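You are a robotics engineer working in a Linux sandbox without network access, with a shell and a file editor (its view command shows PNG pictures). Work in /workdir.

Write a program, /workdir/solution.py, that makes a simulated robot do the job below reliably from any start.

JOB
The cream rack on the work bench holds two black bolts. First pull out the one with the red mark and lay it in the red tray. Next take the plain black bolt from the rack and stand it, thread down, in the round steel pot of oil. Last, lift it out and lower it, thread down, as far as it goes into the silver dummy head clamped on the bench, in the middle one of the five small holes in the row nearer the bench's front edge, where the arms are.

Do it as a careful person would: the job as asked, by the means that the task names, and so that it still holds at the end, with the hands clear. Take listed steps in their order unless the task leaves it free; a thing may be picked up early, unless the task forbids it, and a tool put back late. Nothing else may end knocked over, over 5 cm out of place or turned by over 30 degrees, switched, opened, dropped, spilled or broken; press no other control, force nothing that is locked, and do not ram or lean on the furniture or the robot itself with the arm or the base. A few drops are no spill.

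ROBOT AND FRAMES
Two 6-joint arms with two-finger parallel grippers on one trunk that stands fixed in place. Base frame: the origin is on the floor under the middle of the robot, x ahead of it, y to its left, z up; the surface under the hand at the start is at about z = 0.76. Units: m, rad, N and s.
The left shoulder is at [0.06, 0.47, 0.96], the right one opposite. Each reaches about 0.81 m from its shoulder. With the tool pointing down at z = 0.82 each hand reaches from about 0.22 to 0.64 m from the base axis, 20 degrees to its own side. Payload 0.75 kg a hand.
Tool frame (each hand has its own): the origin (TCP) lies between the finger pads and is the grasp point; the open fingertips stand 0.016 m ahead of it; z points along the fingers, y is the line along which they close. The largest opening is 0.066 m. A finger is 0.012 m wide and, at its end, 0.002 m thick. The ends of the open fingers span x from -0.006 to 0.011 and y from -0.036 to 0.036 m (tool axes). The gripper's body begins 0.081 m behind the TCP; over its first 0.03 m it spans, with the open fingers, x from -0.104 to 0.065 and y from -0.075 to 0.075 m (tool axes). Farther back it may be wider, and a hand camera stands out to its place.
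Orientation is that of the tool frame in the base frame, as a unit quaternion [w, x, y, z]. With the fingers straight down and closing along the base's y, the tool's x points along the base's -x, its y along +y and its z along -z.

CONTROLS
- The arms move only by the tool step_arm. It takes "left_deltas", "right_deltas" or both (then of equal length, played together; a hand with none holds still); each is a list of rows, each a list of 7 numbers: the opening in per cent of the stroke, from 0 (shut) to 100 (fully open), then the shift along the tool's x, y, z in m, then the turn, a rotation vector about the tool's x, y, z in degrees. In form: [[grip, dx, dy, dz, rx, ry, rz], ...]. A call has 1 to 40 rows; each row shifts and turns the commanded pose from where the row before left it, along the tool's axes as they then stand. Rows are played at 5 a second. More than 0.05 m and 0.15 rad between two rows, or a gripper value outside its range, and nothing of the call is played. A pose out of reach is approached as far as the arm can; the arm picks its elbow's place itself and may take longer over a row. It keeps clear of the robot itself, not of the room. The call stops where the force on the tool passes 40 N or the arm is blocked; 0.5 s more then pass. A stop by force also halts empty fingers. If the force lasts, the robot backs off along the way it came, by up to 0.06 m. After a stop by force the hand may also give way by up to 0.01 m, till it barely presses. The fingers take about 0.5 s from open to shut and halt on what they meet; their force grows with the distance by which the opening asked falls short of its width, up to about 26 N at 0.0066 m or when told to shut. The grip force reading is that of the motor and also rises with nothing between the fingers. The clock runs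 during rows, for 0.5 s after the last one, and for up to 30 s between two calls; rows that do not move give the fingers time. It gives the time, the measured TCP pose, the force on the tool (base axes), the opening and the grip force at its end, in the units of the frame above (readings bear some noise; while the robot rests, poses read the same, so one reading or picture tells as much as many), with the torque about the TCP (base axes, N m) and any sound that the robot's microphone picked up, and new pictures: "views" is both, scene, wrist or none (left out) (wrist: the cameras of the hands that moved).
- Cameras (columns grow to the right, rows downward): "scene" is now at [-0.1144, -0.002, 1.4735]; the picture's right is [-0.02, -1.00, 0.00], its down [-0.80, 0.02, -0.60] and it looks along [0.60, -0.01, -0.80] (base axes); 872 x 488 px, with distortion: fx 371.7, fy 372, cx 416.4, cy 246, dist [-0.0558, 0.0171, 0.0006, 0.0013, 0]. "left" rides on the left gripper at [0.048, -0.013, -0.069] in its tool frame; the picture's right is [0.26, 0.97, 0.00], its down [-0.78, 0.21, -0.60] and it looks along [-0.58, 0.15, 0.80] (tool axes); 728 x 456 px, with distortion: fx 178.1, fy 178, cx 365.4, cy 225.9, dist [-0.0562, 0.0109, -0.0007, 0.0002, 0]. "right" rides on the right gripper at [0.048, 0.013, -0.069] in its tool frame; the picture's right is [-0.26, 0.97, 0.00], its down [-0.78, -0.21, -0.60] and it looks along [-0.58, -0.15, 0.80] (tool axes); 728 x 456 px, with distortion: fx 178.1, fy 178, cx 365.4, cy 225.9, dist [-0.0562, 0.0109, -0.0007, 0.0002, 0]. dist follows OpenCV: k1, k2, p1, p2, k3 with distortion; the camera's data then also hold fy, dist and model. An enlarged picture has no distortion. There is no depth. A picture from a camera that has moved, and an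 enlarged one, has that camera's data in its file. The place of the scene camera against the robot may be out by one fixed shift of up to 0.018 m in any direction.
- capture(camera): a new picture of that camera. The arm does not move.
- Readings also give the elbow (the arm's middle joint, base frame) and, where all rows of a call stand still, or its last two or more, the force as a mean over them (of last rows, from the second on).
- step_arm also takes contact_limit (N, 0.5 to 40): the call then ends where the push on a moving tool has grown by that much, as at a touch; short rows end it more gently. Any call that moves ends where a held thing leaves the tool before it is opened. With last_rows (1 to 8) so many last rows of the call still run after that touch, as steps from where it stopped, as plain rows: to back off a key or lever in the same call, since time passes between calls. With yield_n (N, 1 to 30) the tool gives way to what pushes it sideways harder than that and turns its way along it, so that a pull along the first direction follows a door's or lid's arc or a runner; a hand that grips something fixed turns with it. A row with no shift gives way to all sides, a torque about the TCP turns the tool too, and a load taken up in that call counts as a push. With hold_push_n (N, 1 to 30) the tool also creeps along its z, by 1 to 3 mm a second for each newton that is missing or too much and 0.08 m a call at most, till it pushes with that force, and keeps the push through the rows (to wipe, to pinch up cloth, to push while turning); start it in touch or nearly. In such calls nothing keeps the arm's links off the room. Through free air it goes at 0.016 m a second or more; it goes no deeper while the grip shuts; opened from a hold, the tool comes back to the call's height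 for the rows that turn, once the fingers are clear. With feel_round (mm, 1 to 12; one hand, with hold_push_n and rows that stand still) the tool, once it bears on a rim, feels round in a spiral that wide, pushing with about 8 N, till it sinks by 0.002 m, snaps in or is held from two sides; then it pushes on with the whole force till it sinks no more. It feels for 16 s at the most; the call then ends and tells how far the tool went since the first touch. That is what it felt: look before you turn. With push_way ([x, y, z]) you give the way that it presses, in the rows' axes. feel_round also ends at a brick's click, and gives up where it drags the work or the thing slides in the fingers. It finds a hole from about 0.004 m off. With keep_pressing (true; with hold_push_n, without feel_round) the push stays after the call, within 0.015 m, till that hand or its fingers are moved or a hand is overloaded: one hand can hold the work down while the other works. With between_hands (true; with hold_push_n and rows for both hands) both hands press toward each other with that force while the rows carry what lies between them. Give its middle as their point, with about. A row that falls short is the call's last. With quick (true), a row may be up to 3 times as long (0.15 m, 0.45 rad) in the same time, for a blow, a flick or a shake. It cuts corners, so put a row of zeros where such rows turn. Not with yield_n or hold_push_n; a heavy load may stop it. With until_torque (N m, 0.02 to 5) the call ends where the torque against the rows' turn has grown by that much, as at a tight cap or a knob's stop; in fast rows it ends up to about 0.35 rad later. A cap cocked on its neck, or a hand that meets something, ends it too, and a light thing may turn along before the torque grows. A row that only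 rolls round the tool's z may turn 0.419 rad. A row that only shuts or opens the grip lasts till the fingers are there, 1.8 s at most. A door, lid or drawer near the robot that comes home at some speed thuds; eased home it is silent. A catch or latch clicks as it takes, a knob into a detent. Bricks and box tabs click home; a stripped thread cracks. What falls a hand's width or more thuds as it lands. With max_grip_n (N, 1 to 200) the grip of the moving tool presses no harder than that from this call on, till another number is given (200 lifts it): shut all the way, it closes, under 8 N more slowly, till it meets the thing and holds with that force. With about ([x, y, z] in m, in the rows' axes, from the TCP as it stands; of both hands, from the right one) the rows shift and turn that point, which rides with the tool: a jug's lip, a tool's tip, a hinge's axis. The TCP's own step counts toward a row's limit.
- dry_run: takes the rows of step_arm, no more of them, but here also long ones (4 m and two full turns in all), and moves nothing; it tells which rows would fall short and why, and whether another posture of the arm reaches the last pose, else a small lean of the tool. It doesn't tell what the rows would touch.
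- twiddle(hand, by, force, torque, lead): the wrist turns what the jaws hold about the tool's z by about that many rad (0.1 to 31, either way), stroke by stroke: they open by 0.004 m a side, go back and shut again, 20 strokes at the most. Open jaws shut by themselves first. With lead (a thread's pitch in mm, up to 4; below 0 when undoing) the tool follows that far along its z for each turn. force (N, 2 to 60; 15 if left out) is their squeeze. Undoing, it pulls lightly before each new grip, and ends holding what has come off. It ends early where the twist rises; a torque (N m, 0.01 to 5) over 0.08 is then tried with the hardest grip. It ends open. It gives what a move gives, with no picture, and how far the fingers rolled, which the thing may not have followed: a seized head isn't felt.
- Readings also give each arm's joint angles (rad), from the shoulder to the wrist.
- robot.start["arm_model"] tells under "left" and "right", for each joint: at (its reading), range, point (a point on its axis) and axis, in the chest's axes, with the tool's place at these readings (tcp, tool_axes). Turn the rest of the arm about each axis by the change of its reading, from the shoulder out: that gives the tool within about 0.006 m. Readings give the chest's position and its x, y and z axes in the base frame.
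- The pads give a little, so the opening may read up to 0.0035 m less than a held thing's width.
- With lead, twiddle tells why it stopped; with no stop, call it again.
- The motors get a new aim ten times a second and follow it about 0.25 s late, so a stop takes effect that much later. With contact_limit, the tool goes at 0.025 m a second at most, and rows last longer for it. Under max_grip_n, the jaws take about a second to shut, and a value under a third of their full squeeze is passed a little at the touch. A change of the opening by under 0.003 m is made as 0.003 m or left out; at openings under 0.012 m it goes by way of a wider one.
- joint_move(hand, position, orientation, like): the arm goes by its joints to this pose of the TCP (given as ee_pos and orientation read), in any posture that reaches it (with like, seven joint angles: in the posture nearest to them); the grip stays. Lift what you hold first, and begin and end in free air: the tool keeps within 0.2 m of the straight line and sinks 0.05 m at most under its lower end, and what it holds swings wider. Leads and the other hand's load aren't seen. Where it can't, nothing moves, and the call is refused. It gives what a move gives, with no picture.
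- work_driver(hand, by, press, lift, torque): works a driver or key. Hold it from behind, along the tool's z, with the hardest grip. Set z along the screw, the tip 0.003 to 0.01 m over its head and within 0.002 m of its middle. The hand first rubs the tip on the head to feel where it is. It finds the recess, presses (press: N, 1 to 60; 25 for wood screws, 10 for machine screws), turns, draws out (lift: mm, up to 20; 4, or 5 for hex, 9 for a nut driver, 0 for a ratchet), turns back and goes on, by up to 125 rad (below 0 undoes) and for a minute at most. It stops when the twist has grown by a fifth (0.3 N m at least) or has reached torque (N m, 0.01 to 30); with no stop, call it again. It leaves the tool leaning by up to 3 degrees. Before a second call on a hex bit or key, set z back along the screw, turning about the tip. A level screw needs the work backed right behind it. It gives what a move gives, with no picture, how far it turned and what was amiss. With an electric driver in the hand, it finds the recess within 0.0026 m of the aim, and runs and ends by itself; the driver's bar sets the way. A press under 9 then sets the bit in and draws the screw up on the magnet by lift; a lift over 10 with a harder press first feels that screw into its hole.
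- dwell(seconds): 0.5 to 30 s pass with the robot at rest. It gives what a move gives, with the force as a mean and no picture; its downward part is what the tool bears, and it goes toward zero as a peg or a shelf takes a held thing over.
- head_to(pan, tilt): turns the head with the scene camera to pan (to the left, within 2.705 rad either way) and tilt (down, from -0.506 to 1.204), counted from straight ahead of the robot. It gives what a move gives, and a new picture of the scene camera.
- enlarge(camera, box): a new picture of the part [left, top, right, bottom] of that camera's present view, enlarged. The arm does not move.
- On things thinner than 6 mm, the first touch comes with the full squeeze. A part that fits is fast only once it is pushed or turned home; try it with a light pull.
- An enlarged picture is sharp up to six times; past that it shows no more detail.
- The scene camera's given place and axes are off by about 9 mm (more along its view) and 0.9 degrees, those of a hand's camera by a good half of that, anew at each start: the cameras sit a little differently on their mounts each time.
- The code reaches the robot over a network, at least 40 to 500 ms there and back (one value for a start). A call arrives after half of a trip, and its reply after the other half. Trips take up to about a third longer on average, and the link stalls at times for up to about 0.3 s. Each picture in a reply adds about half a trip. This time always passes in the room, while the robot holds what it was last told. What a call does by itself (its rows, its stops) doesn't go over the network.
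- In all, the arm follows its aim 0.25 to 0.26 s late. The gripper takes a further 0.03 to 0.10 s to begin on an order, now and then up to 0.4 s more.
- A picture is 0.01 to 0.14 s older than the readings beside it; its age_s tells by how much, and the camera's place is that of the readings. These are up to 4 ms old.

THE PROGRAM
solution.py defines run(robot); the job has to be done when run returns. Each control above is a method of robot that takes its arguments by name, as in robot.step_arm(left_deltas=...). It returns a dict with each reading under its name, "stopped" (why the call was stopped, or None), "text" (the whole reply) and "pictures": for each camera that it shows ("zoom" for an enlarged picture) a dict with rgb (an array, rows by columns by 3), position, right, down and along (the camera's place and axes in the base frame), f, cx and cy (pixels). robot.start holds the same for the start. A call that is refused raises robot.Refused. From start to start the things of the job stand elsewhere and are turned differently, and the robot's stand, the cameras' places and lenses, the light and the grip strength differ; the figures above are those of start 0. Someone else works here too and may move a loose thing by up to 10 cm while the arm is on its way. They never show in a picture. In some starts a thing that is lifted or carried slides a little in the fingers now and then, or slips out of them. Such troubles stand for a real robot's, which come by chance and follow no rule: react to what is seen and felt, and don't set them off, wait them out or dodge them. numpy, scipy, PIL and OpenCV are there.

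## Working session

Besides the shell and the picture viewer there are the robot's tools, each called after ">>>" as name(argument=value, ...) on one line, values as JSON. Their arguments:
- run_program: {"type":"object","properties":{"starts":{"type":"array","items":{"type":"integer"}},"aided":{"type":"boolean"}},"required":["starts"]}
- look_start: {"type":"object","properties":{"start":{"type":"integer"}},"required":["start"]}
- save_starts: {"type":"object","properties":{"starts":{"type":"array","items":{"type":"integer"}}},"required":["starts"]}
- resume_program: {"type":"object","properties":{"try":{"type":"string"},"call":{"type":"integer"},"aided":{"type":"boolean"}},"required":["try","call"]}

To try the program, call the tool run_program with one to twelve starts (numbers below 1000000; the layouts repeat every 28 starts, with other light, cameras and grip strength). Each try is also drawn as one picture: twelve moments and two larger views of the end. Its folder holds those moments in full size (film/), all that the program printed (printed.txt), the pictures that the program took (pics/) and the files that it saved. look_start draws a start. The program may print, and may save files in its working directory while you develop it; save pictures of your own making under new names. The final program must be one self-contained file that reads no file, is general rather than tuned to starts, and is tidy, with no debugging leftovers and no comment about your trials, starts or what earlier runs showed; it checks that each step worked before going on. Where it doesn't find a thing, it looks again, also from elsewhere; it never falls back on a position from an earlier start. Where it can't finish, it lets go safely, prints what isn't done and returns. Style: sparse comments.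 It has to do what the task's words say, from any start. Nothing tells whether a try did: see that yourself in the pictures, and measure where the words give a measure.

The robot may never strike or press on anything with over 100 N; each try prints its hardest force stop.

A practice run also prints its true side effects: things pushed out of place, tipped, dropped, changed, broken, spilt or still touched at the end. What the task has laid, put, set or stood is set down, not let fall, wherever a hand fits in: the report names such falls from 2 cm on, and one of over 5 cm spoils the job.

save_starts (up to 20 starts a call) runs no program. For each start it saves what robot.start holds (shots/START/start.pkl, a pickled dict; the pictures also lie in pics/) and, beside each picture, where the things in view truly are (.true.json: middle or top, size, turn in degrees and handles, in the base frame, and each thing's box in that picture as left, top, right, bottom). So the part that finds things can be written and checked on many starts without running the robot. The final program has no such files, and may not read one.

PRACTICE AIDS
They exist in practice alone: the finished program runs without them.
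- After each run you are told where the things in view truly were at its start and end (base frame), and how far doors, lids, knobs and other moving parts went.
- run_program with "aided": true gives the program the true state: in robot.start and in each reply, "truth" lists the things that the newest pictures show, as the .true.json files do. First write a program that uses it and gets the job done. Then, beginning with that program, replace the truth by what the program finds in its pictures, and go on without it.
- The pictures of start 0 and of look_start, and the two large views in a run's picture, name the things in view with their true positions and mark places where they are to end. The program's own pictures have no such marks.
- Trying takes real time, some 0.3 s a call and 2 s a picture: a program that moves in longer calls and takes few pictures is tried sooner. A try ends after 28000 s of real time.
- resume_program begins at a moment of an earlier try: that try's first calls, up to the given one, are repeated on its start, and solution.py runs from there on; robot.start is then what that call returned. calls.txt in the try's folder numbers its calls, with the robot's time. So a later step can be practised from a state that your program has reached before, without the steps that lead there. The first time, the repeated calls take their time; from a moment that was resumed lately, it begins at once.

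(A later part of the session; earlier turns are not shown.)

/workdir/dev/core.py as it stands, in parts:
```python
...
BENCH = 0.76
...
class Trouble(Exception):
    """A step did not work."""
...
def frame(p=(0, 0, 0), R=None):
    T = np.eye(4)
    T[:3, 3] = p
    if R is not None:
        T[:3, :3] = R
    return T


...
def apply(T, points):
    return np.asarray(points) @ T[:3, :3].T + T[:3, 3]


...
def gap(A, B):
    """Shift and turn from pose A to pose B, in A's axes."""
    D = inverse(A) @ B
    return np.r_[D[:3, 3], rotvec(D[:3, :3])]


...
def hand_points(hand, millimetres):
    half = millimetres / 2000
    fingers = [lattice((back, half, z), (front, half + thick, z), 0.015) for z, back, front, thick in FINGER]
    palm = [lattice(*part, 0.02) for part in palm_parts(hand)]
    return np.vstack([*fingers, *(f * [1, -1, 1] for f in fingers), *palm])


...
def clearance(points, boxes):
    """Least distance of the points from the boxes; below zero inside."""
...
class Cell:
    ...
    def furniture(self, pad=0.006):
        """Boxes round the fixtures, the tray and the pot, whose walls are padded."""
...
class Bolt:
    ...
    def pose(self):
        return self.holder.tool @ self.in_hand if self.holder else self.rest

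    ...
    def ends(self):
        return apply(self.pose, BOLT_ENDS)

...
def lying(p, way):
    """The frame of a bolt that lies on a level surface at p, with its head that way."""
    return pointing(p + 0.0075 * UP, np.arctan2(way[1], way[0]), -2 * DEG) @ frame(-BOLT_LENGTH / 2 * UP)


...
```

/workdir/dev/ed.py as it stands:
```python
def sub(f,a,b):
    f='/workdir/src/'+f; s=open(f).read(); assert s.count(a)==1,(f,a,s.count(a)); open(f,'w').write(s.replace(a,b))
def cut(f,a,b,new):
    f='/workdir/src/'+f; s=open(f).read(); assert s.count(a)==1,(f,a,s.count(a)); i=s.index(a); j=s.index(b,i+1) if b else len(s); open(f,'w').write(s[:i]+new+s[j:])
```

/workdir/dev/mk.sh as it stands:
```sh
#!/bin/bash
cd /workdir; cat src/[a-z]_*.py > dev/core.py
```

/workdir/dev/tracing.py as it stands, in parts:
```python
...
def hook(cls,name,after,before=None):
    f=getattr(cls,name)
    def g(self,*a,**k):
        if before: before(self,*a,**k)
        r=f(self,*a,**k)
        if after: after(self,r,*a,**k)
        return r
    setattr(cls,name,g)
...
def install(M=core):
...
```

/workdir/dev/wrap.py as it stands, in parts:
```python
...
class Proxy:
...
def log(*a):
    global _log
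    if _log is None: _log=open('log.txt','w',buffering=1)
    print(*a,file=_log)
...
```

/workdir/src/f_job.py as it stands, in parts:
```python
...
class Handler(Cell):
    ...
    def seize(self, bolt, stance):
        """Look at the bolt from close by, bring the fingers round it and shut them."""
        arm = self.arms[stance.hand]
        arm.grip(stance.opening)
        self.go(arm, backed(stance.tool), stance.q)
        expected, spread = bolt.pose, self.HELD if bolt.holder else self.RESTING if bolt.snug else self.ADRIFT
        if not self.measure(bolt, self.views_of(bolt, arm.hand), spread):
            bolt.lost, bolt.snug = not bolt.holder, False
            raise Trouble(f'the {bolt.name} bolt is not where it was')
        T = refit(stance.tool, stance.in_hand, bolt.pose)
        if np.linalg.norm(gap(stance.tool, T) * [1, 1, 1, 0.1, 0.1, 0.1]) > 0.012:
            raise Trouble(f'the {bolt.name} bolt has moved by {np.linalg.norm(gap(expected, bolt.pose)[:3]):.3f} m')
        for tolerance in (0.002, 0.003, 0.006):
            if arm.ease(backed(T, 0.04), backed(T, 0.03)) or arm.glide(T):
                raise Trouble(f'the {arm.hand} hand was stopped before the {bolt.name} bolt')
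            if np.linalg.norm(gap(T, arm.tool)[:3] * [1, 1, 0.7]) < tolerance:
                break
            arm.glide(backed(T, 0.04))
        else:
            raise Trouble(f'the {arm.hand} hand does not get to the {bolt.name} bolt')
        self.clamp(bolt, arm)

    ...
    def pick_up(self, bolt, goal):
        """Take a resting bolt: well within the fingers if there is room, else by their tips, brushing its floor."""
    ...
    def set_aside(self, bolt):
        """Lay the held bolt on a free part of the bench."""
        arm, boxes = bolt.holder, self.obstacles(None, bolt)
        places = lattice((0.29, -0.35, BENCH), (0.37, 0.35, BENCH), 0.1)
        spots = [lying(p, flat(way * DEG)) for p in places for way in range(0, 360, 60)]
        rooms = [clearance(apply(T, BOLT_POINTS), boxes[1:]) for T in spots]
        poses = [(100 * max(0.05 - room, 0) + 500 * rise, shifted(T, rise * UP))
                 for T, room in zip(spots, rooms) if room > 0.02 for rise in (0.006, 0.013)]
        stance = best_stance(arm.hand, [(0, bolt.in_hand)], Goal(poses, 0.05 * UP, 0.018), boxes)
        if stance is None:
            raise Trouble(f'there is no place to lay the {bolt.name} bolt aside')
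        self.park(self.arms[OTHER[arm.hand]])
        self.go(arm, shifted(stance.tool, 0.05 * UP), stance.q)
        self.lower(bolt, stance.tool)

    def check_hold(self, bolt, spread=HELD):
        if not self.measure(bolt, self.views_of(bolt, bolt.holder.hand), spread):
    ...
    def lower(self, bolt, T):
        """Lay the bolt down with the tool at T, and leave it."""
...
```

>>> resume_program(try="038_start513", call=181, aided=true)

```text
start 513: the program ran to its end; ended at 362 s after 2 calls; force stops 0; side effects: none; picture: runs/045_start513/film.png
truly, at the start (base frame, m): red-marked reject bolt middle [0.55, -0.312, 0.837], turned 48.0 degrees; reject tray top [0.388, 0.132, 0.764], turned -47.0 degrees; head bolt middle [0.5, -0.268, 0.837], turned -90.0 degrees; steel oil pot middle [0.363, -0.21, 0.79], turned 71.0 degrees; red parts tray middle [0.388, 0.132, 0.78], turned -47.0 degrees; dummy head on the bench middle [0.63, 0.033, 0.843], turned -90.0 degrees; probe tool zero button middle [0.518, 0.403, 1.016], slid to -0.0 (shut 0.0, open 0.004); black run-in button middle [0.515, -0.403, 0.836], slid to -0.0 (shut 0.0, open 0.004); right seat foot middle [0.52, 0.391, 0.89], slid to -0.0 (shut 0.0, open 0.003); green run-out button middle [0.515, -0.463, 0.836], slid to -0.0 (shut 0.0, open 0.004); probe tool slide switch middle [0.518, 0.447, 1.016], slid to 0.0 (shut 0.0, open 0.012)
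truly, at the end (base frame, m): red-marked reject bolt middle [0.389, 0.13, 0.771], turned -131.0 degrees; reject tray top [0.388, 0.132, 0.764], turned -47.0 degrees; head bolt middle [0.284, -0.353, 0.767], turned 41.0 degrees; steel oil pot middle [0.363, -0.21, 0.79], turned 71.0 degrees; probe tool zero button middle [0.518, 0.403, 1.016], slid to -0.0 (shut 0.0, open 0.004); black run-in button middle [0.515, -0.403, 0.836], slid to -0.0 (shut 0.0, open 0.004); probe tool slide switch middle [0.518, 0.447, 1.016], slid to 0.0 (shut 0.0, open 0.012); green run-out button middle [0.515, -0.463, 0.836], slid to -0.0 (shut 0.0, open 0.004); multi-probe tool middle [0.531, 0.535, 0.973], turned -90.0 degrees; right seat foot middle [0.52, 0.391, 0.89], slid to -0.0 (shut 0.0, open 0.003); bolt rack middle [0.6, -0.29, 0.79], turned -90.0 degrees; fourth probe middle [0.52, 0.439, 0.845], slid to -0.0 (shut 0.0, open 0.014); third probe middle [0.52, 0.535, 0.845], slid to -0.0 (shut 0.0, open 0.014); main switch middle [0.655, -0.433, 0.844], turned to 90.0 degrees (shut 0.0, open 90.0); second probe middle [0.52, 0.631, 0.845], slid to -0.0 (shut 0.0, open 0.014); red parts tray middle [0.388, 0.132, 0.78], turned -47.0 degrees
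truly, parts that move: probe tool zero button slides from 0 (shut) to 4 (open) mm: -0 at the start, -0 to -0 on the way, -0 at the end; black run-in button slides from 0 (shut) to 4 (open) mm: -0 at the start, -0 to -0 on the way, -0 at the end; right seat foot slides from 0 (shut) to 3 (open) mm: -0 at the start, -0 to -0 on the way, -0 at the end; green run-out button slides from 0 (shut) to 4 (open) mm: -0 at the start, -0 to -0 on the way, -0 at the end; probe tool slide switch slides from 0 (shut) to 12 (open) mm: 0 at the start, 0 to 0 on the way, 0 at the end; main switch turns from 0 (shut) to 90 (open) degrees: 90 at the start, 90 to 90 on the way, 90 at the end; fourth probe slides from 0 (shut) to 14 (open) mm: -0 at the start, -0 to -0 on the way, -0 at the end; third probe slides from 0 (shut) to 14 (open) mm: -0 at the start, -0 to -0 on the way, -0 at the end
{'stopped': None, 'right_ee_pos': [0.2803, -0.351, 0.7755], 'right_orientation': [-0.209, 0.496, 0.836, 0.109], 'right_contact_force': [1.5, -12.4, 34.7], 'right_ft_torque': [-0.43, 0.5, 0.23], 'right_width': 0.0292, 'right_gripper_force': 4.2, 'right_joint angles': [0.154, 0.314, 0.0, 2.407, 0.675, 0.742, 0.644], 'right_elbow': [0.207, -0.4471, 1.2272], "right joints allow a turn about the tool's z of": [2.443, -3.665]}
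[('red-marked reject bolt', [0.389, 0.13, 0.771], 88), ('head bolt', [0.284, -0.353, 0.767], 88), ('bolt rack', [0.6, -0.29, 0.79], 0)]
```

>>> resume_program(try="038_start513", call=187, aided=true)

```text
start 513: the program ran to its end; ended at 373 s after 2 calls; force stops 0; side effects: none; picture: runs/046_start513/film.png
truly, at the start (base frame, m): red-marked reject bolt middle [0.55, -0.312, 0.837], turned 48.0 degrees; reject tray top [0.388, 0.132, 0.764], turned -47.0 degrees; head bolt middle [0.5, -0.268, 0.837], turned -90.0 degrees; steel oil pot middle [0.363, -0.21, 0.79], turned 71.0 degrees; red parts tray middle [0.388, 0.132, 0.78], turned -47.0 degrees; dummy head on the bench middle [0.63, 0.033, 0.843], turned -90.0 degrees; probe tool zero button middle [0.518, 0.403, 1.016], slid to -0.0 (shut 0.0, open 0.004); black run-in button middle [0.515, -0.403, 0.836], slid to -0.0 (shut 0.0, open 0.004); right seat foot middle [0.52, 0.391, 0.89], slid to -0.0 (shut 0.0, open 0.003); green run-out button middle [0.515, -0.463, 0.836], slid to -0.0 (shut 0.0, open 0.004); probe tool slide switch middle [0.518, 0.447, 1.016], slid to 0.0 (shut 0.0, open 0.012)
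truly, at the end (base frame, m): red-marked reject bolt middle [0.389, 0.13, 0.771], turned -131.0 degrees; reject tray top [0.388, 0.132, 0.764], turned -47.0 degrees; head bolt middle [0.284, -0.353, 0.767], turned 41.0 degrees; steel oil pot middle [0.363, -0.21, 0.79], turned 71.0 degrees; probe tool zero button middle [0.518, 0.403, 1.016], slid to -0.0 (shut 0.0, open 0.004); probe tool slide switch middle [0.518, 0.447, 1.016], slid to 0.0 (shut 0.0, open 0.012); black run-in button middle [0.515, -0.403, 0.836], slid to -0.0 (shut 0.0, open 0.004); green run-out button middle [0.515, -0.463, 0.836], slid to -0.0 (shut 0.0, open 0.004); multi-probe tool middle [0.531, 0.535, 0.973], turned -90.0 degrees; right seat foot middle [0.52, 0.391, 0.89], slid to -0.0 (shut 0.0, open 0.003); bolt rack middle [0.6, -0.29, 0.79], turned -90.0 degrees; fourth probe middle [0.52, 0.439, 0.845], slid to -0.0 (shut 0.0, open 0.014); fifth probe middle [0.52, 0.343, 0.845], slid to -0.0 (shut 0.0, open 0.014); third probe middle [0.52, 0.535, 0.845], slid to -0.0 (shut 0.0, open 0.014); main switch middle [0.655, -0.433, 0.844], turned to 90.0 degrees (shut 0.0, open 90.0); second probe middle [0.52, 0.631, 0.845], slid to -0.0 (shut 0.0, open 0.014)
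truly, parts that move: probe tool zero button slides from 0 (shut) to 4 (open) mm: -0 at the start, -0 to -0 on the way, -0 at the end; black run-in button slides from 0 (shut) to 4 (open) mm: -0 at the start, -0 to -0 on the way, -0 at the end; right seat foot slides from 0 (shut) to 3 (open) mm: -0 at the start, -0 to -0 on the way, -0 at the end; green run-out button slides from 0 (shut) to 4 (open) mm: -0 at the start, -0 to -0 on the way, -0 at the end; probe tool slide switch slides from 0 (shut) to 12 (open) mm: 0 at the start, 0 to 0 on the way, 0 at the end; fourth probe slides from 0 (shut) to 14 (open) mm: -0 at the start, -0 to -0 on the way, -0 at the end; fifth probe slides from 0 (shut) to 14 (open) mm: -0 at the start, -0 to -0 on the way, -0 at the end; third probe slides from 0 (shut) to 14 (open) mm: -0 at the start, -0 to -0 on the way, -0 at the end
{'stopped': None, 'right_ee_pos': [0.2794, -0.3496, 0.7754], 'right_orientation': [-0.211, 0.498, 0.834, 0.11], 'right_contact_force': [-1.0, -13.2, 37.7], 'right_ft_torque': [-0.38, 0.62, 0.16], 'right_width': 0.0292, 'right_gripper_force': 4.3, 'right_joint angles': [0.155, 0.316, 0.0, 2.409, 0.684, 0.742, 0.644], 'right_elbow': [0.208, -0.4471, 1.2272], "right joints allow a turn about the tool's z of": [2.443, -3.665]}
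[('red-marked reject bolt', [0.389, 0.13, 0.771], 88), ('head bolt', [0.284, -0.353, 0.767], 88), ('bolt rack', [0.6, -0.29, 0.79], 0)]
```

```bash
cd /workdir; ls runs/045_start513/pics | tail -3; python - <<'E'
import sys; sys.path.insert(0,'dev')
from core import *
w,x,y,z=[-0.209, 0.496, 0.836, 0.109]
T=frame([0.2803, -0.351, 0.7755],Rotation.from_quat([x,y,z,w]).as_matrix())
np.set_printoptions(precision=4,suppress=True)
print(T); P=apply(T,hand_points('right',29)); print(P[np.argsort(P[:,2])[:3]])
from PIL import Image
import glob
fs=sorted(glob.glob('runs/045_start513/pics/*.png'))[-2:]
ims=[Image.open(f).convert('RGB') for f in fs]
W=Image.new('RGB',(max(i.width for i in ims),sum(i.height for i in ims)))
y=0
for i in ims: W.paste(i,(0,y)); y+=i.height
W.save('tmp/m.png')
E
```

```text
218_right.png
219_scene.json
219_scene.png
[[-0.4209  0.8745 -0.2412  0.2803]
 [ 0.7834  0.4845  0.3894 -0.351 ]
 [ 0.4574 -0.0251 -0.8889  0.7755]
 [ 0.      0.      0.      1.    ]]
[[ 0.291  -0.3392  0.7586]
 [ 0.2901 -0.3397  0.7587]
 [ 0.2648 -0.3538  0.7594]]
```

View /workdir/tmp/m.png

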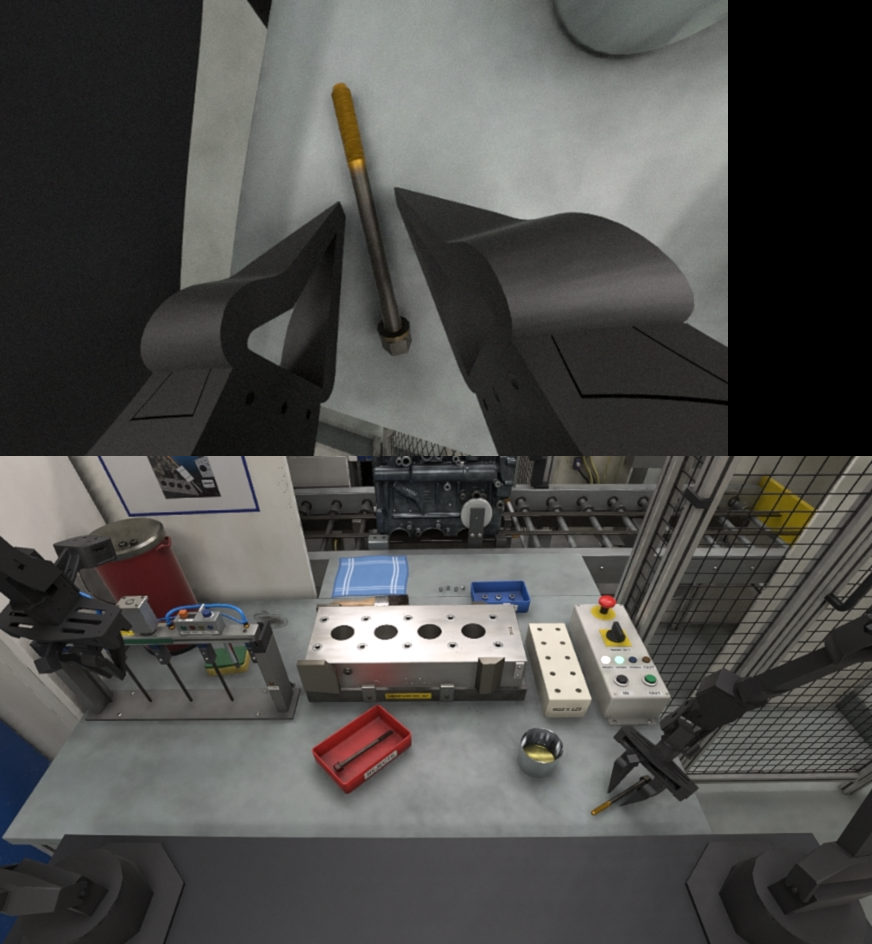

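```bash
cd /workdir; python - <<'E'
import sys; sys.path.insert(0,'dev')
from ed import *
sub('f_job.py',"""        self.lower(bolt, stance.tool)
""","""        self.lower(bolt, stance.tool)
        bolt.rest = lying(np.r_[bolt.ends.mean(0)[:2], BENCH], bolt.pose[:3, 2])
""")
sub('f_job.py',"""        if np.linalg.norm(gap(stance.tool, T) * [1, 1, 1, 0.1, 0.1, 0.1]) > 0.012:
            raise Trouble(f'the {bolt.name} bolt has moved by {np.linalg.norm(gap(expected, bolt.pose)[:3]):.3f} m')
""","""        hand = hand_points(arm.hand, round(1000 * stance.opening))
        planned, room = (clearance(apply(pose, hand), self.furniture(0)) for pose in (stance.tool, T))
        if np.linalg.norm(gap(stance.tool, T) * [1, 1, 1, 0.1, 0.1, 0.1]) > 0.012 or room < min(planned, 0) - 0.002:
            raise Trouble(f'the {bolt.name} bolt is {np.linalg.norm(gap(expected, bolt.pose)[:3]):.3f} m off its place')
""")
E
grep -n '.\{121,\}' src/*.py; cat > dev/aside.sh <<'E'
#!/bin/bash
cd /workdir; bash dev/mk.sh
cat > solution.py <<G
import sys; sys.path.insert(0,'/workdir/dev')
import wrap, core, tracing
tracing.install()
def run(robot):
    todo=['lay_in_tray','stand_in_pot','set_in_head']
    for n in todo: tracing.hook(core.Job,n,None,lambda c,*a,n=n:setattr(c,'_step',n))
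    def aside(c,r,b,g):
        if c._step in todo: todo.remove(c._step); wrap.log('== ASIDE'); c.set_aside(b); c.pick_up(b,g)
    tracing.hook(core.Job,'pick_up',aside)
    core.run(wrap.Proxy(robot))
G
E
bash dev/aside.sh
```

```text
(no output)
```

>>> run_program(starts=[513,822], aided=true)

```text
start 513: the program ran to its end; ended at 500 s after 236 calls; force stops 0; side effects: none; picture: runs/047_start513/film.png
truly, at the start (base frame, m): red-marked reject bolt middle [0.55, -0.312, 0.837], turned 48.0 degrees; reject tray top [0.388, 0.132, 0.764], turned -47.0 degrees; head bolt middle [0.5, -0.268, 0.837], turned -90.0 degrees; steel oil pot middle [0.363, -0.21, 0.79], turned 71.0 degrees; red parts tray middle [0.388, 0.132, 0.78], turned -47.0 degrees; dummy head on the bench middle [0.63, 0.033, 0.843], turned -90.0 degrees; probe tool zero button middle [0.518, 0.403, 1.016], slid to -0.0 (shut 0.0, open 0.004); black run-in button middle [0.515, -0.403, 0.836], slid to -0.0 (shut 0.0, open 0.004); right seat foot middle [0.52, 0.391, 0.89], slid to -0.0 (shut 0.0, open 0.003); green run-out button middle [0.515, -0.463, 0.836], slid to -0.0 (shut 0.0, open 0.004); probe tool slide switch middle [0.518, 0.447, 1.016], slid to 0.0 (shut 0.0, open 0.012)
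truly, at the end (base frame, m): red-marked reject bolt middle [0.398, 0.152, 0.771], turned -118.0 degrees; reject tray top [0.388, 0.132, 0.764], turned -47.0 degrees; head bolt middle [0.582, 0.045, 0.843], turned 14.0 degrees; steel oil pot middle [0.363, -0.21, 0.79], turned 71.0 degrees; probe tool zero button middle [0.518, 0.403, 1.016], slid to -0.0 (shut 0.0, open 0.004); probe tool slide switch middle [0.518, 0.447, 1.016], slid to 0.0 (shut 0.0, open 0.012); multi-probe tool middle [0.531, 0.535, 0.973], turned -90.0 degrees; right seat foot middle [0.52, 0.391, 0.89], slid to -0.0 (shut 0.0, open 0.003); fourth probe middle [0.52, 0.439, 0.845], slid to -0.0 (shut 0.0, open 0.014); black run-in button middle [0.515, -0.403, 0.836], slid to -0.0 (shut 0.0, open 0.004); green run-out button middle [0.515, -0.463, 0.836], slid to -0.0 (shut 0.0, open 0.004); third probe middle [0.52, 0.535, 0.845], slid to -0.0 (shut 0.0, open 0.014); second probe middle [0.52, 0.631, 0.845], slid to -0.0 (shut 0.0, open 0.014); red parts tray middle [0.388, 0.132, 0.78], turned -47.0 degrees; main switch middle [0.655, -0.433, 0.844], turned to 90.0 degrees (shut 0.0, open 90.0)
truly, parts that move: probe tool zero button slides from 0 (shut) to 4 (open) mm: -0 at the start, -0 to -0 on the way, -0 at the end; black run-in button slides from 0 (shut) to 4 (open) mm: -0 at the start, -0 to -0 on the way, -0 at the end; right seat foot slides from 0 (shut) to 3 (open) mm: -0 at the start, -0 to -0 on the way, -0 at the end; green run-out button slides from 0 (shut) to 4 (open) mm: -0 at the start, -0 to -0 on the way, -0 at the end; probe tool slide switch slides from 0 (shut) to 12 (open) mm: 0 at the start, 0 to 0 on the way, 0 at the end; main switch turns from 0 (shut)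 to 90 (open) degrees: 90 at the start, 90 to 90 on the way, 90 at the end; fourth probe slides from 0 (shut) to 14 (open) mm: -0 at the start, -0 to -0 on the way, -0 at the end; third probe slides from 0 (shut) to 14 (open) mm: -0 at the start, -0 to -0 on the way, -0 at the end
Done

start 822: the program ran to its end; ended at 1761 s after 831 calls; force stops 0; side effects: none; picture: runs/047_start822/film.png
truly, at the start (base frame, m): red-marked reject bolt middle [0.55, -0.312, 0.837], turned 48.0 degrees; reject tray top [0.327, 0.067, 0.764], turned -105.0 degrees; head bolt middle [0.5, -0.268, 0.837], turned -90.0 degrees; steel oil pot middle [0.42, -0.184, 0.79], turned 8.0 degrees; red parts tray middle [0.327, 0.067, 0.78], turned -105.0 degrees; dummy head on the bench middle [0.63, 0.033, 0.843], turned -90.0 degrees; black run-in button middle [0.515, -0.403, 0.836], slid to -0.0 (shut 0.0, open 0.004); green run-out button middle [0.515, -0.463, 0.836], slid to -0.0 (shut 0.0, open 0.004); probe tool zero button middle [0.518, 0.403, 1.016], slid to -0.0 (shut 0.0, open 0.004)
truly, at the end (base frame, m): red-marked reject bolt middle [0.323, 0.068, 0.771], turned -9.0 degrees; reject tray top [0.327, 0.067, 0.764], turned -105.0 degrees; head bolt middle [0.3, -0.353, 0.767], turned 33.0 degrees; steel oil pot middle [0.421, -0.187, 0.79], turned 8.0 degrees; probe tool zero button middle [0.518, 0.403, 1.016], slid to -0.0 (shut 0.0, open 0.004); probe tool slide switch middle [0.518, 0.447, 1.016], slid to 0.0 (shut 0.0, open 0.012); multi-probe tool middle [0.531, 0.535, 0.973], turned -90.0 degrees; right seat foot middle [0.52, 0.391, 0.89], slid to -0.0 (shut 0.0, open 0.003); fourth probe middle [0.52, 0.439, 0.845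], slid to -0.0 (shut 0.0, open 0.014); black run-in button middle [0.515, -0.403, 0.836], slid to -0.0 (shut 0.0, open 0.004); green run-out button middle [0.515, -0.463, 0.836], slid to -0.0 (shut 0.0, open 0.004); third probe middle [0.52, 0.535, 0.845], slid to -0.0 (shut 0.0, open 0.014); second probe middle [0.52, 0.631, 0.845], slid to -0.0 (shut 0.0, open 0.014); left seat foot middle [0.52, 0.679, 0.89], slid to -0.0 (shut 0.0, open 0.003); main switch middle [0.655, -0.433, 0.844], turned to 90.0 degrees (shut 0.0, open 90.0)
truly, parts that move: black run-in button slides from 0 (shut) to 4 (open) mm: -0 at the start, -0 to -0 on the way, -0 at the end; green run-out button slides from 0 (shut) to 4 (open) mm: -0 at the start, -0 to -0 on the way, -0 at the end; probe tool zero button slides from 0 (shut) to 4 (open) mm: -0 at the start, -0 to -0 on the way, -0 at the end; main switch turns from 0 (shut) to 90 (open) degrees: 90 at the start, 90 to 90 on the way, 90 at the end; probe tool slide switch slides from 0 (shut) to 12 (open) mm: 0 at the start, 0 to 0 on the way, 0 at the end; fourth probe slides from 0 (shut) to 14 (open) mm: -0 at the start, -0 to -0 on the way, -0 at the end; third probe slides from 0 (shut) to 14 (open) mm: -0 at the start, -0 to -0 on the way, -0 at the end; second probe slides from 0 (shut) to 14 (open) mm: -0 at the start, -0 to -0 on the way, -0 at the end
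Trouble: the red-marked bolt slipped out of the right hand
Trouble: the plain bolt slipped out of the left hand
Trouble: the plain bolt does not find the hole
Trouble: the plain bolt does not find the hole
Trouble: the plain bolt sticks in the hole
Trouble: the plain bolt does not find the hole
Trouble: the plain bolt does not find the hole
Trouble: the plain bolt does not find the hole
Trouble: the plain bolt does not find the hole
Trouble: the plain bolt does not find the hole
Trouble: the plain bolt sticks in the hole
Not done: lowering the plain bolt into the dummy head; seeing the red-marked bolt still in the tray; seeing the plain bolt still in the dummy head
```

```bash
cd /workdir; grep -n "==\|TROUBLE\|seize\|STOP" runs/047_start822/log.txt | cut -c1-170 | head -70
```

```text
24:#74 == lay_in_tray t 127.2
25:#74 == pick_up t 127.2
26:#74 seize right cost 6.9 h 110.3 slant 35.0 az 70.0 [   0.   30.  101.   72.   54. -119.]
33:#83 seized red-marked centre [ 546.2 -312.4  837. ] tilt 0.2 [-0.2 -0.1] grip h 111.3 slant 35.0 ahead 1.9 y 0.0
35:== ASIDE
42:#91 == pick_up t 187.7
43:#91 seize right cost 5.6 h 116.0 slant 30.0 az 119.8 [ -0.  20. 132.  33.  48.  33.]
50:#100 seized red-marked centre [ 286.6 -340.9  767.1] tilt 88.0 [ 28.6 -49.6] grip h 116.3 slant 30.2 ahead 8.2 y -0.0
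51:STOP #101 step_arm stopped in row 12 (right hand): the held thing left the tool; the commanded pose is now the measured one
52:TROUBLE the red-marked bolt slipped out of the right hand
57:#108 == search red-marked centre [ 286.8 -342.2  850.3] tilt 88.1 [ 28.7 -49.6]
64:#118 == lay_in_tray t 266.4
65:#118 == pick_up t 266.4
66:#118 seize right cost 5.7 h 116.0 slant 30.0 az 119.8 [  0.  20. 132.  34.  48.  33.]
73:#127 seized red-marked centre [ 289.8 -349.1  767.1] tilt 88.0 [ 28.2 -49.8] grip h 115.2 slant 30.1 ahead 8.8 y 0.0
85:#143 == stand_in_pot t 352.5
86:#143 == pick_up t 352.5
87:#143 seize right cost 1.8 h 96.1 slant 35.0 az 49.8 [ 13.  21. 123. -68. -32.  41.]
94:#153 seized plain centre [ 496.  -268.3  837.1] tilt 0.2 [-0.2 -0.1] grip h 97.2 slant 35.2 ahead 1.6 y 0.0
96:== ASIDE
103:#162 == pick_up t 408.6
104:#162 seize right cost 2.7 h 116.0 slant 30.0 az 120.1 [  0.  20. 132.  33.  48.  33.]
111:#171 seized plain centre [ 293.5 -350.9  767.1] tilt 88.0 [ 29.4 -49.2] grip h 116.8 slant 29.8 ahead 10.0 y 0.0
130:#204 == set_in_head t 488.9
131:#204 == pick_up t 488.9
133:#206 seize left cost 8.5 h 114.6 slant 35.0 az -69.1 [-59.  58.  48. -24.  20.  30.]
140:#215 seized plain centre [ 416.4 -185.6  834.7] tilt 1.6 [-1.5  0.7] grip h 116.0 slant 34.8 ahead 5.0 y -0.0
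141:STOP #216 step_arm stopped in row 12 (left hand): the held thing left the tool; the commanded pose is now the measured one
142:TROUBLE the plain bolt slipped out of the left hand
147:#223 == search plain centre [ 416.4 -183.8  919. ] tilt 1.7 [-1.7  0.2]
162:#248 == set_in_head t 594.4
163:#248 == pick_up t 594.4
164:#248 seize right cost 21.7 h 31.9 slant -15.0 az 37.8 [ 24.  25. 118.  15.  18. -58.]
171:#257 seized plain centre [ 460.2 -246.3  767.3] tilt 87.9 [19.1 54. ] grip h 33.3 slant -15.2 ahead 12.8 y 0.0
173:== ASIDE
181:#266 == pick_up t 639.9
182:#266 seize right cost 9.2 h 116.0 slant 30.0 az -102.9 [ 58.  42.  94. -12.  83. -64.]
192:#278 seized plain centre [ 279.4 -244.4  767.5] tilt 88.0 [-26.2  50.9] grip h 114.4 slant 30.2 ahead 9.0 y -0.0
258:TROUBLE the plain bolt does not find the hole
263:#354 == set_in_head t 829.5
311:TROUBLE the plain bolt does not find the hole
316:#409 == set_in_head t 934.8
357:TROUBLE the plain bolt sticks in the hole
362:#457 == set_in_head t 1029.8
412:TROUBLE the plain bolt does not find the hole
417:#517 == set_in_head t 1149.4
471:TROUBLE the plain bolt does not find the hole
476:#584 == set_in_head t 1280.7
523:TROUBLE the plain bolt does not find the hole
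528:#641 == set_in_head t 1388.0
577:TROUBLE the plain bolt does not find the hole
582:#706 == set_in_head t 1505.6
636:TROUBLE the plain bolt does not find the hole
641:#770 == set_in_head t 1634.2
686:TROUBLE the plain bolt sticks in the hole
```

```bash
cd /workdir; sed -n '192,235p;340,357p' runs/047_start822/log.txt | grep -v learn | cut -c1-210
```

```text
#278 seized plain centre [ 279.4 -244.4  767.5] tilt 88.0 [-26.2  50.9] grip h 114.4 slant 30.2 ahead 9.0 y -0.0
#279    glide right [ 263.5 -202.8  860.7] miss [-0.1 -0.3 -0.3] [-0.4  0.2  0. ] tip miss [-0.1 -0.4  0.3] F [-0. -4. -9.] 
#281   travel right [ 40.  46.  46.  32.  33. -35.] [ 572.   37. 1012.]
#284 measure True [21.7 38. ] plain centre [577.   46.3 964.4] tilt 4.5 [2.3 3.9] grip h 117.1 slant 25.9 ahead 12.7 y 0.3 truth(#284) [583.  47. 965.] tilt 175
#286   travel right [ 39.  43.  53.  42.  26. -45.] [ 573.   32. 1018.]
#289 measure True [21.2 38. ] plain centre [580.6  45.2 970.5] tilt 0.8 [0.  0.8] grip h 118.5 slant 25.2 ahead 14.6 y -0.2 truth(#289) [586.  45. 973.] tilt 179
#290    ease right [571.7  29.8 996. ] miss [ 1.5 -1.1 -4.6] [-0.5  0.  -0.1] tip miss [ 1.4 -2.1 -4.7] F [5. 4. 6.] 
#291    ease right [570.7  29.7 999.4] miss [ 0.4 -1.2 -1.2] [-0.1 -0.1 -0. ] tip miss [ 0.5 -1.3 -1.2] F [1. 0. 3.] 
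#292    ease right [570.5  31.  999.7] miss [ 0.2  0.1 -0.8] [-0.2  0.1  0.2] tip miss [ 0.  -0.2 -0.9] F [1. 1. 4.] 
#295 measure True [22.5 40. ] plain centre [579.2  44.4 961. ] tilt 0.4 [-0.2 -0.3] grip h 109.4 slant 25.8 ahead 13.9 y -0.9 truth(#295) [584.  44. 953.] tilt 180
#296    ease right [569.7  32.5 992.6] miss [-0.5  0.9  1.1] [ 0.3 -0.1 -0.2] tip miss [-0.2  1.5  1.2] F [3. 3. 5.] 
#297    ease right [570.9  31.8 990.4] miss [ 0.7  0.2 -1.1] [-0.2  0.2 -0.2] tip miss [ 0.3 -0.1 -1.2] F [-10.  -7.   3.] 
#300 measure True [21.6 39. ] plain centre [578.9  44.9 956.2] tilt 0.7 [0.5 0.4] grip h 105.0 slant 25.5 ahead 14.1 y -0.6 truth(#300) [583.  45. 945.] tilt 180
#301    glide right [572.2  32.4 989.5] miss [ 1.9  1.3 18.5] [ 1.5 -0.9 -0.5] tip miss [ 3.8  3.9 19. ] F [13.  9.  9.] 
#302    glide right [569.8  31.3 995.7] miss [-0.4  0.2  1.6] [-0.1  0.   0.3] tip miss [-0.6  0.1  1.6] F [-3. -0. -9.] 
#303    ease right [570.6  31.2 990.2] miss [0.4 0.1 3.1] [ 0.3 -0.  -0.2] tip miss [0.5 0.6 3.2] F [7. 6. 6.] 
#304    ease right [570.   31.3 990.1] miss [-0.2  0.2  3. ] [ 0.4 -0.  -0.1] tip miss [-0.2  0.8  3.1] F [9. 7. 6.] 
#305    ease right [569.1  33.4 990. ] miss [-1.2  2.3  3. ] [0.5 0.2 0. ] tip miss [-1.6  3.3  3.1] F [5. 6. 7.] 
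#306    ease right [571.1  30.9 989.8] miss [ 0.8 -0.2  2.8] [ 0.2 -0.5  0. ] tip miss [1.8 0.2 2.9] F [7. 5. 7.] 
#307    ease right [568.4  31.7 989.9] miss [-1.8  0.6  2.8] [0.2 0.5 0.4] tip miss [-2.8  1.1  2.8] F [-6. -4.  8.] 
#308    ease right [571.3  32.  989.6] miss [1.  0.9 2.5] [ 0.1 -0.1  0. ] tip miss [1.2 1.1 2.6] F [2. 3. 8.] 
#311 measure True [18.9 39. ] plain centre [578.1  45.7 955.9] tilt 1.2 [-0.1 -1.2] grip h 104.9 slant 26.2 ahead 13.1 y 1.8 truth(#311) [581.  46. 945.] tilt 176
#312    ease right [571.   32.8 989.7] miss [-1.   1.6  2.7] [ 0.2 -0.1 -0.1] tip miss [-0.7  2.   2.8] F [ 7.  5. 10.] 
#313    ease right [571.9  31.7 989.5] miss [-0.   0.4  2.5] [ 0.6 -0.1 -0.1] tip miss [0.2 1.5 2.6] F [ 8.  6. 10.] 
#314    ease right [572.1  30.5 989.1] miss [ 0.1 -0.8  2.1] [ 0.3  0.2 -0.5] tip miss [-0.1 -0.2  2.2] F [4. 3. 8.] 
#315    ease right [572.1  31.4 989. ] miss [0.1 0.1 2. ] [ 0.4 -0.4  0.1] tip miss [0.8 0.8 2.1] F [ 4.  3. 11.] 
#316    ease right [571.4  31.8 988.9] miss [-0.6  0.6  2. ] [ 0.1 -0.2  0.1] tip miss [-0.3  0.8  2. ] F [ 9.  6. 10.] 
#317    ease right [571.5  31.5 988.7] miss [-0.5  0.2  1.7] [0.1 0.  0.4] tip miss [-0.7  0.3  1.7] F [ 6.  6. 11.] 
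#320 measure True [18.5 39. ] plain centre [577.1  44.6 955.5] tilt 1.1 [ 1.1 -0.2] grip h 103.7 slant 25.9 ahead 13.2 y 3.8 truth(#320) [580.  45. 945.] tilt 175
#321    ease right [572.8  32.3 988.3] miss [0.7 1.3 2.5] [ 0.2 -0.4 -0.2] tip miss [1.3 1.6 2.6] F [ 9.  8. 10.] 
#322    ease right [571.6  32.1 987.9] miss [-0.6  1.1  2.1] [ 0.2 -0.3  0.1] tip miss [-0.1  1.4  2.2] F [11.  9. 12.] 
#323    ease right [570.5  31.6 987.9] miss [-1.6  0.7  2.2] [ 0.3 -0.   0.2] tip miss [-1.7  1.1  2.2] F [ 8.  6. 12.] 
#324    ease right [571.7  31.4 987.7] miss [-0.5  0.4  1.9] [-0. -0.  0.] tip miss [-0.5  0.4  1.9] F [ 7.  6. 12.] 
#327 measure True [18.5 39. ] plain centre [577.7  43.9 953.5] tilt 1.5 [0.8 1.2] grip h 104.7 slant 24.4 ahead 13.4 y 4.1 truth(#327) [581.  44. 945.] tilt 175
#436    ease right [569.6  28.5 996.8] miss [ 0.1 -0.4 -0.6] [0.1 0.  0.2] tip miss [ 0.1 -0.2 -0.6] F [3. 2. 3.] 
#439 measure True [20.6 35. ] plain centre [579.1  43.5 944.7] tilt 0.6 [0.5 0.2] grip h 122.0 slant 18.7 ahead 17.3 y 0.9 truth(#439) [582.  44. 955.] tilt 178
#440    ease right [ 568.7   27.8 1004.7] miss [ 0.2 -0.3  0.6] [ 0.1  0.1 -0.3] tip miss [ 0.  -0.2  0.6] F [2. 3. 4.] 
#443 measure True [22.3 37. ] plain centre [579.   42.9 954. ] tilt 1.7 [-1.2 -1.2] grip h 121.5 slant 20.4 ahead 15.9 y 0.2 truth(#443) [582.  44. 963.] tilt 178
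#444    ease right [ 568.7   29.6 1002.9] miss [-0.9  0.9 -0.7] [0.  0.2 0.1] tip miss [-1.5  1.  -0.8] F [3. 3. 5.] 
#445    ease right [ 569.8   27.5 1003.7] miss [ 0.2 -1.2  0.1] [-0.3 -0.3  0.2] tip miss [ 0.7 -1.7  0.1] F [1. 1. 4.] 
#446    ease right [ 570.2   27.8 1003. ] miss [ 0.7 -0.9 -0.6] [ 0.4  0.1 -0.4] tip miss [ 0.6 -0.1 -0.6] F [4. 2. 4.] 
#447    ease right [ 569.9   29.2 1004.7] miss [0.3 0.5 1.1] [0.1 0.1 0.1] tip miss [0.2 0.8 1.1] F [1. 1. 3.] 
#450 measure True [22.8 37. ] plain centre [579.1  43.2 959.3] tilt 0.2 [-0.1 -0.2] grip h 115.8 slant 20.6 ahead 15.6 y 0.0 truth(#450) [582.  44. 963.] tilt 179
#451    glide right [571.   28.5 985.8] miss [ 1.2 -0.4  3.9] [ 0.3  0.2 -0.4] tip miss [1.  0.1 4. ] F [-5. -4.  5.] 
#452    glide right [572.7  30.8 984.6] miss [ 3.   1.9 34.7] [ 2.4 -1.9 -0.5] tip miss [ 6.8  6.7 35.8] F [-4. -2. 15.] 
TROUBLE the plain bolt sticks in the hole
```

```bash
cd /workdir; sed -n '147,191p' runs/047_start822/log.txt | grep -v "learn\|travel\|grip right 0.0" | cut -c1-210; sed -n '/^class View/,/^class Calib/p' src/b_cal.py | head -150
```

```text
#223 == search plain centre [ 416.4 -183.8  919. ] tilt 1.7 [-1.7  0.2]
  fit_fallen ['scene', 'right'] [ 2.4 13.4] None
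#233   grip left 0.066 -> 0.0659
  fit_fallen ['scene', 'right', 'left'] [ 2.8 31.7] None
  fit_fallen ['scene'] [ 8.7 16.8] [[438.0, -309.0, 765.0], [485.0, -176.0, 765.0]]
  fit_fallen ['scene', 'right'] [18.7 50. ] [[434.0, -307.0, 768.0], [491.0, -177.0, 761.0]]
#248 searched plain centre [ 460.6 -244.1  767.1] tilt 88.0 [21.7 53. ] truth(#246) [ 470. -244.  767.] tilt 88
#248 == set_in_head t 594.4
#248 == pick_up t 594.4
#248 seize right cost 21.7 h 31.9 slant -15.0 az 37.8 [ 24.  25. 118.  15.  18. -58.]
#254 measure True [ 9.3 26. ] plain centre [ 459.3 -246.   767.1] tilt 87.9 [19. 54.] truth(#254) [ 470. -244.  767.] tilt 88
#255    ease right [ 434.1 -291.   815.5] miss [0.1 0.4 0.8] [ 0.2 -0.1 -0.1]  F [-12.  -5.   5.] 
#256    glide right [ 443.2 -282.8  779.1] miss [-1.  -0.3  2. ] [ 0.2 -0.2  0.2]  F [-14.  -7.  12.] 
#257   grip right 0 -> 0.009
#257 seized plain centre [ 460.2 -246.3  767.3] tilt 87.9 [19.1 54. ] grip h 33.3 slant -15.2 ahead 12.8 y 0.0
#258    glide right [ 447.3 -278.7  863. ] miss [1.5 1.5 0.6] [-0.  -0.1 -0. ] tip miss [1.6 1.5 0.6] F [ -2.  -1. -10.] 
== ASIDE
#261    ease right [ 308.1 -285.2  822.6] miss [-1.  -2.1 -2.8] [-0.7  0.3 -0.2] tip miss [-1.2 -2.3 -2.6] F [0. 2. 6.] 
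#262    ease right [ 310.1 -284.8  825.4] miss [ 1.  -1.7 -0.1] [-0.1  0.1 -0.2] tip miss [ 0.9 -1.8 -0.1] F [2. 1. 5.] 
#263    glide right [ 308.1 -284.3  784.5] miss [-1.  -1.2 -1. ] [-0.1  0.2 -0.5] tip miss [-1.3 -1.4 -1. ] F [3. 0. 6.] 
#265    glide right [ 314.5 -294.7  832.5] miss [-0.4  1.9  1.4] [ 0.2 -0.5 -0. ]  F [ -3.   0. -11.] 
#266    glide right [ 314.4 -293.9  872.3] miss [-0.1  0.8 -0.1] [-0.1 -0.1  0.3]  F [ -0.  -0. -10.] 
#266 == pick_up t 639.9
#266 seize right cost 9.2 h 116.0 slant 30.0 az -102.9 [ 58.  42.  94. -12.  83. -64.]
#272 measure True [22.7 49. ] plain centre [ 280.  -244.1  767.1] tilt 88.0 [-26.2  50.9] truth(#272) [ 286. -246.  767.] tilt 88
#273    ease right [ 270.6 -176.6  809.3] miss [-0.4  0.6  1. ] [ 0.2  0.1 -0. ]  F [ 9. 17. -7.] 
#274    glide right [ 263.5 -200.2  779.7] miss [-0.7  1.8  2.1] [ 0.3 -0.   0.1]  F [2. 5. 5.] 
#275    glide right [ 270.2 -177.2  807.4] miss [-0.7 -0.  -0.9] [-0.  -0.3 -0.2]  F [ -8. -16.   3.] 
#276    ease right [ 272.2 -177.6  809.2] miss [ 1.3 -0.4  0.9] [ 0.   0.2 -0.2]  F [10. 17. -7.] 
#277    glide right [ 264.4 -202.2  778.8] miss [ 0.2 -0.2  1.1] [-0.  -0.2  0.1]  F [ 7. 16.  7.] 
#278   grip right 0 -> 0.0086
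class View:
    """A picture with its camera's pose: x to the right, y down, z along the view."""

    def __init__(self, camera, picture):
        self.camera = camera
        self.rgb = np.asarray(picture['rgb'])
        self.grey = self.rgb.mean(2).astype(np.float32)
        self.f = np.array([picture['f'], picture.get('fy', picture['f'])], float)
        self.centre = np.array([picture['cx'], picture['cy']], float)
        self.dist = np.array(picture.get('dist', np.zeros(5)), float)
        U, _, V = np.linalg.svd(np.column_stack([picture['right'], picture['down'], picture['along']]))
        self.reading = frame(picture['position'], U @ V)
        self.pose = self.reading
        self.arms = []
        self.screen([], [])

    @property
    def eye(self):
        return self.pose[:3, 3]

    def project(self, points, pose=None):
        pose = self.pose if pose is None else pose
        d = (np.asarray(points) - pose[:3, 3]) @ pose[:3, :3]
        depth = np.maximum(d[..., 2], 0.3 * np.hypot(d[..., 0], d[..., 1]) + 1e-6)
        x, y = d[..., 0] / depth, d[..., 1] / depth
        k1, k2, p1, p2, k3 = self.dist
        r2 = x * x + y * y
        k = 1 + r2 * (k1 + r2 * (k2 + r2 * k3))
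        return np.stack([x * k + 2 * p1 * x * y + p2 * (r2 + 2 * x * x),
                         y * k + 2 * p2 * x * y + p1 * (r2 + 2 * y * y)], -1) * self.f + self.centre

    def rays(self, pixels):
        K = np.array([[self.f[0], 0, self.centre[0]], [0, self.f[1], self.centre[1]], [0, 0, 1]])
        xy = cv2.undistortPointsIter(np.array(pixels, float).reshape(-1, 1, 2), K, self.dist, None, None,
                                     (cv2.TERM_CRITERIA_COUNT, 30, 0)).reshape(-1, 2)
        return unit(np.c_[xy, np.ones(len(xy))]) @ self.pose[:3, :3].T

    def on_level(self, pixels, z):
        rays = self.rays(pixels)
        return self.eye + rays * (z - self.eye[2]) / np.minimum(rays[:, 2:], -0.02)

    def scale(self, points):
        """Pixels per metre at the points."""
        return self.f[0] / np.maximum((np.asarray(points) - self.eye) @ self.pose[:3, 2], 0.02)

    def shows(self, points, border=0):
        uv = self.project(points)
        return ((uv >= border) & (uv <= np.array(self.grey.shape[::-1]) - 1 - border)).all(-1)

    def tones(self):
        """Logarithm of the colours, with the picture's usual grey as zero."""
        tones = np.log(blurred(self.rgb.astype(np.float32), 0.7) + 15)
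        pale = (self.grey > np.percentile(self.grey, 40)) & (np.ptp(tones, axis=2) < 0.35)
        return tones - np.median(tones[pale] if pale.any() else tones[0], axis=0)

    def steel(self):
        """How well each pixel's colour suits a bolt, from 0 to 1: grey, or amber with oil."""
        return expit((0.25 - np.abs(self.tones @ np.float32([-0.75, 1, -0.25]))) / 0.04)

    def keep_changes(self, earlier):
        """Rule out bolts where an earlier view from the same place looks the same."""
        pixels = np.moveaxis(np.mgrid[:self.grey.shape[0], :self.grey.shape[1]][::-1], 0, -1)
        before = pick(earlier.tones, earlier.project(self.on_level(pixels, BENCH)).reshape(pixels.shape))
        change = blurred(self.tones, 0.7 * self.f[0] / earlier.f[0]) - before
        change = np.abs(change - np.median(change, axis=(0, 1))).max(2)
        self.steel = self.steel * expit((change - 0.2) / 0.04)
        return self

    def screen(self, solid, dark):
        """Note what hides things: solid boxes what lies behind them, dark ones and the arms all along the ray."""
        rows, columns = np.mgrid[2:self.grey.shape[0] + 2:4, 2:self.grey.shape[1] + 2:4]
        rays = self.rays(np.stack([columns, rows], -1))
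        free = np.where(ray_lengths(self.eye, rays, dark + self.arms) < 9, 0, ray_lengths(self.eye, rays, solid))
        self.free = np.pad(free.reshape(rows.shape), 1)
        return self

    def sees(self, points, pixels=None):
        pixels = self.project(points) if pixels is None else pixels
        cell = np.clip(pixels // 4 + 1, 0, np.array(self.free.shape[::-1]) - 1).astype(int)
        return np.linalg.norm(points - self.eye, axis=-1) < self.free[cell[..., 1], cell[..., 0]]

    def step(self, inside, outside, stations):
        """How much these pairs of pixels look like a bolt's edge, from 0 to 1: dark steel, or thread amber with oil."""
        red, green, blue = np.moveaxis(pick(self.tones, outside) - pick(self.tones, inside), -1, 0)
        glint = np.where(stations > SHANK_LENGTH, -0.5, -0.2) * green
        step = np.maximum(np.maximum(red, green), blue)
        step = np.maximum(step, np.where(stations < THREAD_LENGTH, blue - red, glint))
        return np.maximum(step, 0) / (np.abs(step) + 0.4)


def ray_lengths(eye, rays, boxes):
    lengths = np.full(len(rays), 9.0)
    for T, half in boxes:
        start, way = (eye - T[:3, 3]) @ T[:3, :3], rays @ T[:3, :3] + 1e-9
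        near, far = ((s * half * np.sign(way) - start) / way for s in (-1, 1))
        near = near.max(1)
        lengths = np.where((near > 0.025) & (near < far.min(1)), np.minimum(lengths, near), lengths)
    return lengths


def sample(image, pixels):
    return map_coordinates(image, [pixels[..., 1], pixels[..., 0]], order=1, cval=np.nan)


def pick(image, pixels):
    return cv2.remap(image, pixels.astype(np.float32), None, cv2.INTER_LINEAR, borderMode=cv2.BORDER_REPLICATE)


def blurred(image, sigma):
    return cv2.GaussianBlur(image, (0, 0), max(sigma, 0.5))


def brightening_edges(grey, pixels, normals, reach):
    """Along each normal, the offset of the sharpest step from dark to bright, and its height."""
    offsets = np.arange(-reach - 1.5, reach + 1.51, 0.5)
    profile = np.nan_to_num(sample(grey, pixels[:, None] + offsets[:, None] * normals[:, None]), nan=-1e4)
    rise = profile[:, 4:] - profile[:, :-4]
    offsets = offsets[2:-2]
    peak = rise.argmax(1)
    height = rise.max(1)
    weight = np.clip(rise - 0.6 * height[:, None], 1e-9, None) * (np.abs(offsets - offsets[peak, None]) < 2.1)
    sound = (profile.min(1) >= 0) & (peak > 0) & (peak < len(offsets) - 1)
    return weight @ offsets / weight.sum(1), np.where(sound, height, 0)


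def dark_spots(view):
    """Dark ellipses on a bright ground, as column, row and long diameter."""
    grey = blurred(view.grey, 0.6)
    ring = np.linspace(0, 2 * np.pi, 16, endpoint=False)
    spots = []
    for level in (45, 65, 90, 120, 150):
        for outline in cv2.findContours((grey < level).astype(np.uint8), cv2.RETR_LIST, cv2.CHAIN_APPROX_NONE)[0]:
            area = -cv2.contourArea(outline, True)
            if len(outline) < 5 or area <= 0:
                continue
            middle, (short, long), angle = cv2.fitEllipse(outline)
            if not 2 < long < 400 or short < 0.15 * long:
                continue
            if abs(area / (np.pi * short * long / 4) - 1) > (0.1 if area > 40 else 0.35):
                continue
            around = np.c_[(0.6 * short + 2.5) * np.cos(ring), (0.6 * long + 2.5) * np.sin(ring)]
            outside = sample(grey, middle + around @ turn(angle * DEG * UP)[:2, :2].T)
            inside = sample(grey, np.array([middle]))[0]
            if np.percentile(outside, 20) > max(1.5 * inside, 70):
                spots.append((abs(level - (inside + np.median(outside)) / 2), *middle, long + 1, short + 1))
    kept = []
    for _, u, v, long, short in sorted(spots):
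        if all(np.hypot(u - k[0], v - k[1]) > 0.4 * short + 1.5 for k in kept):
```

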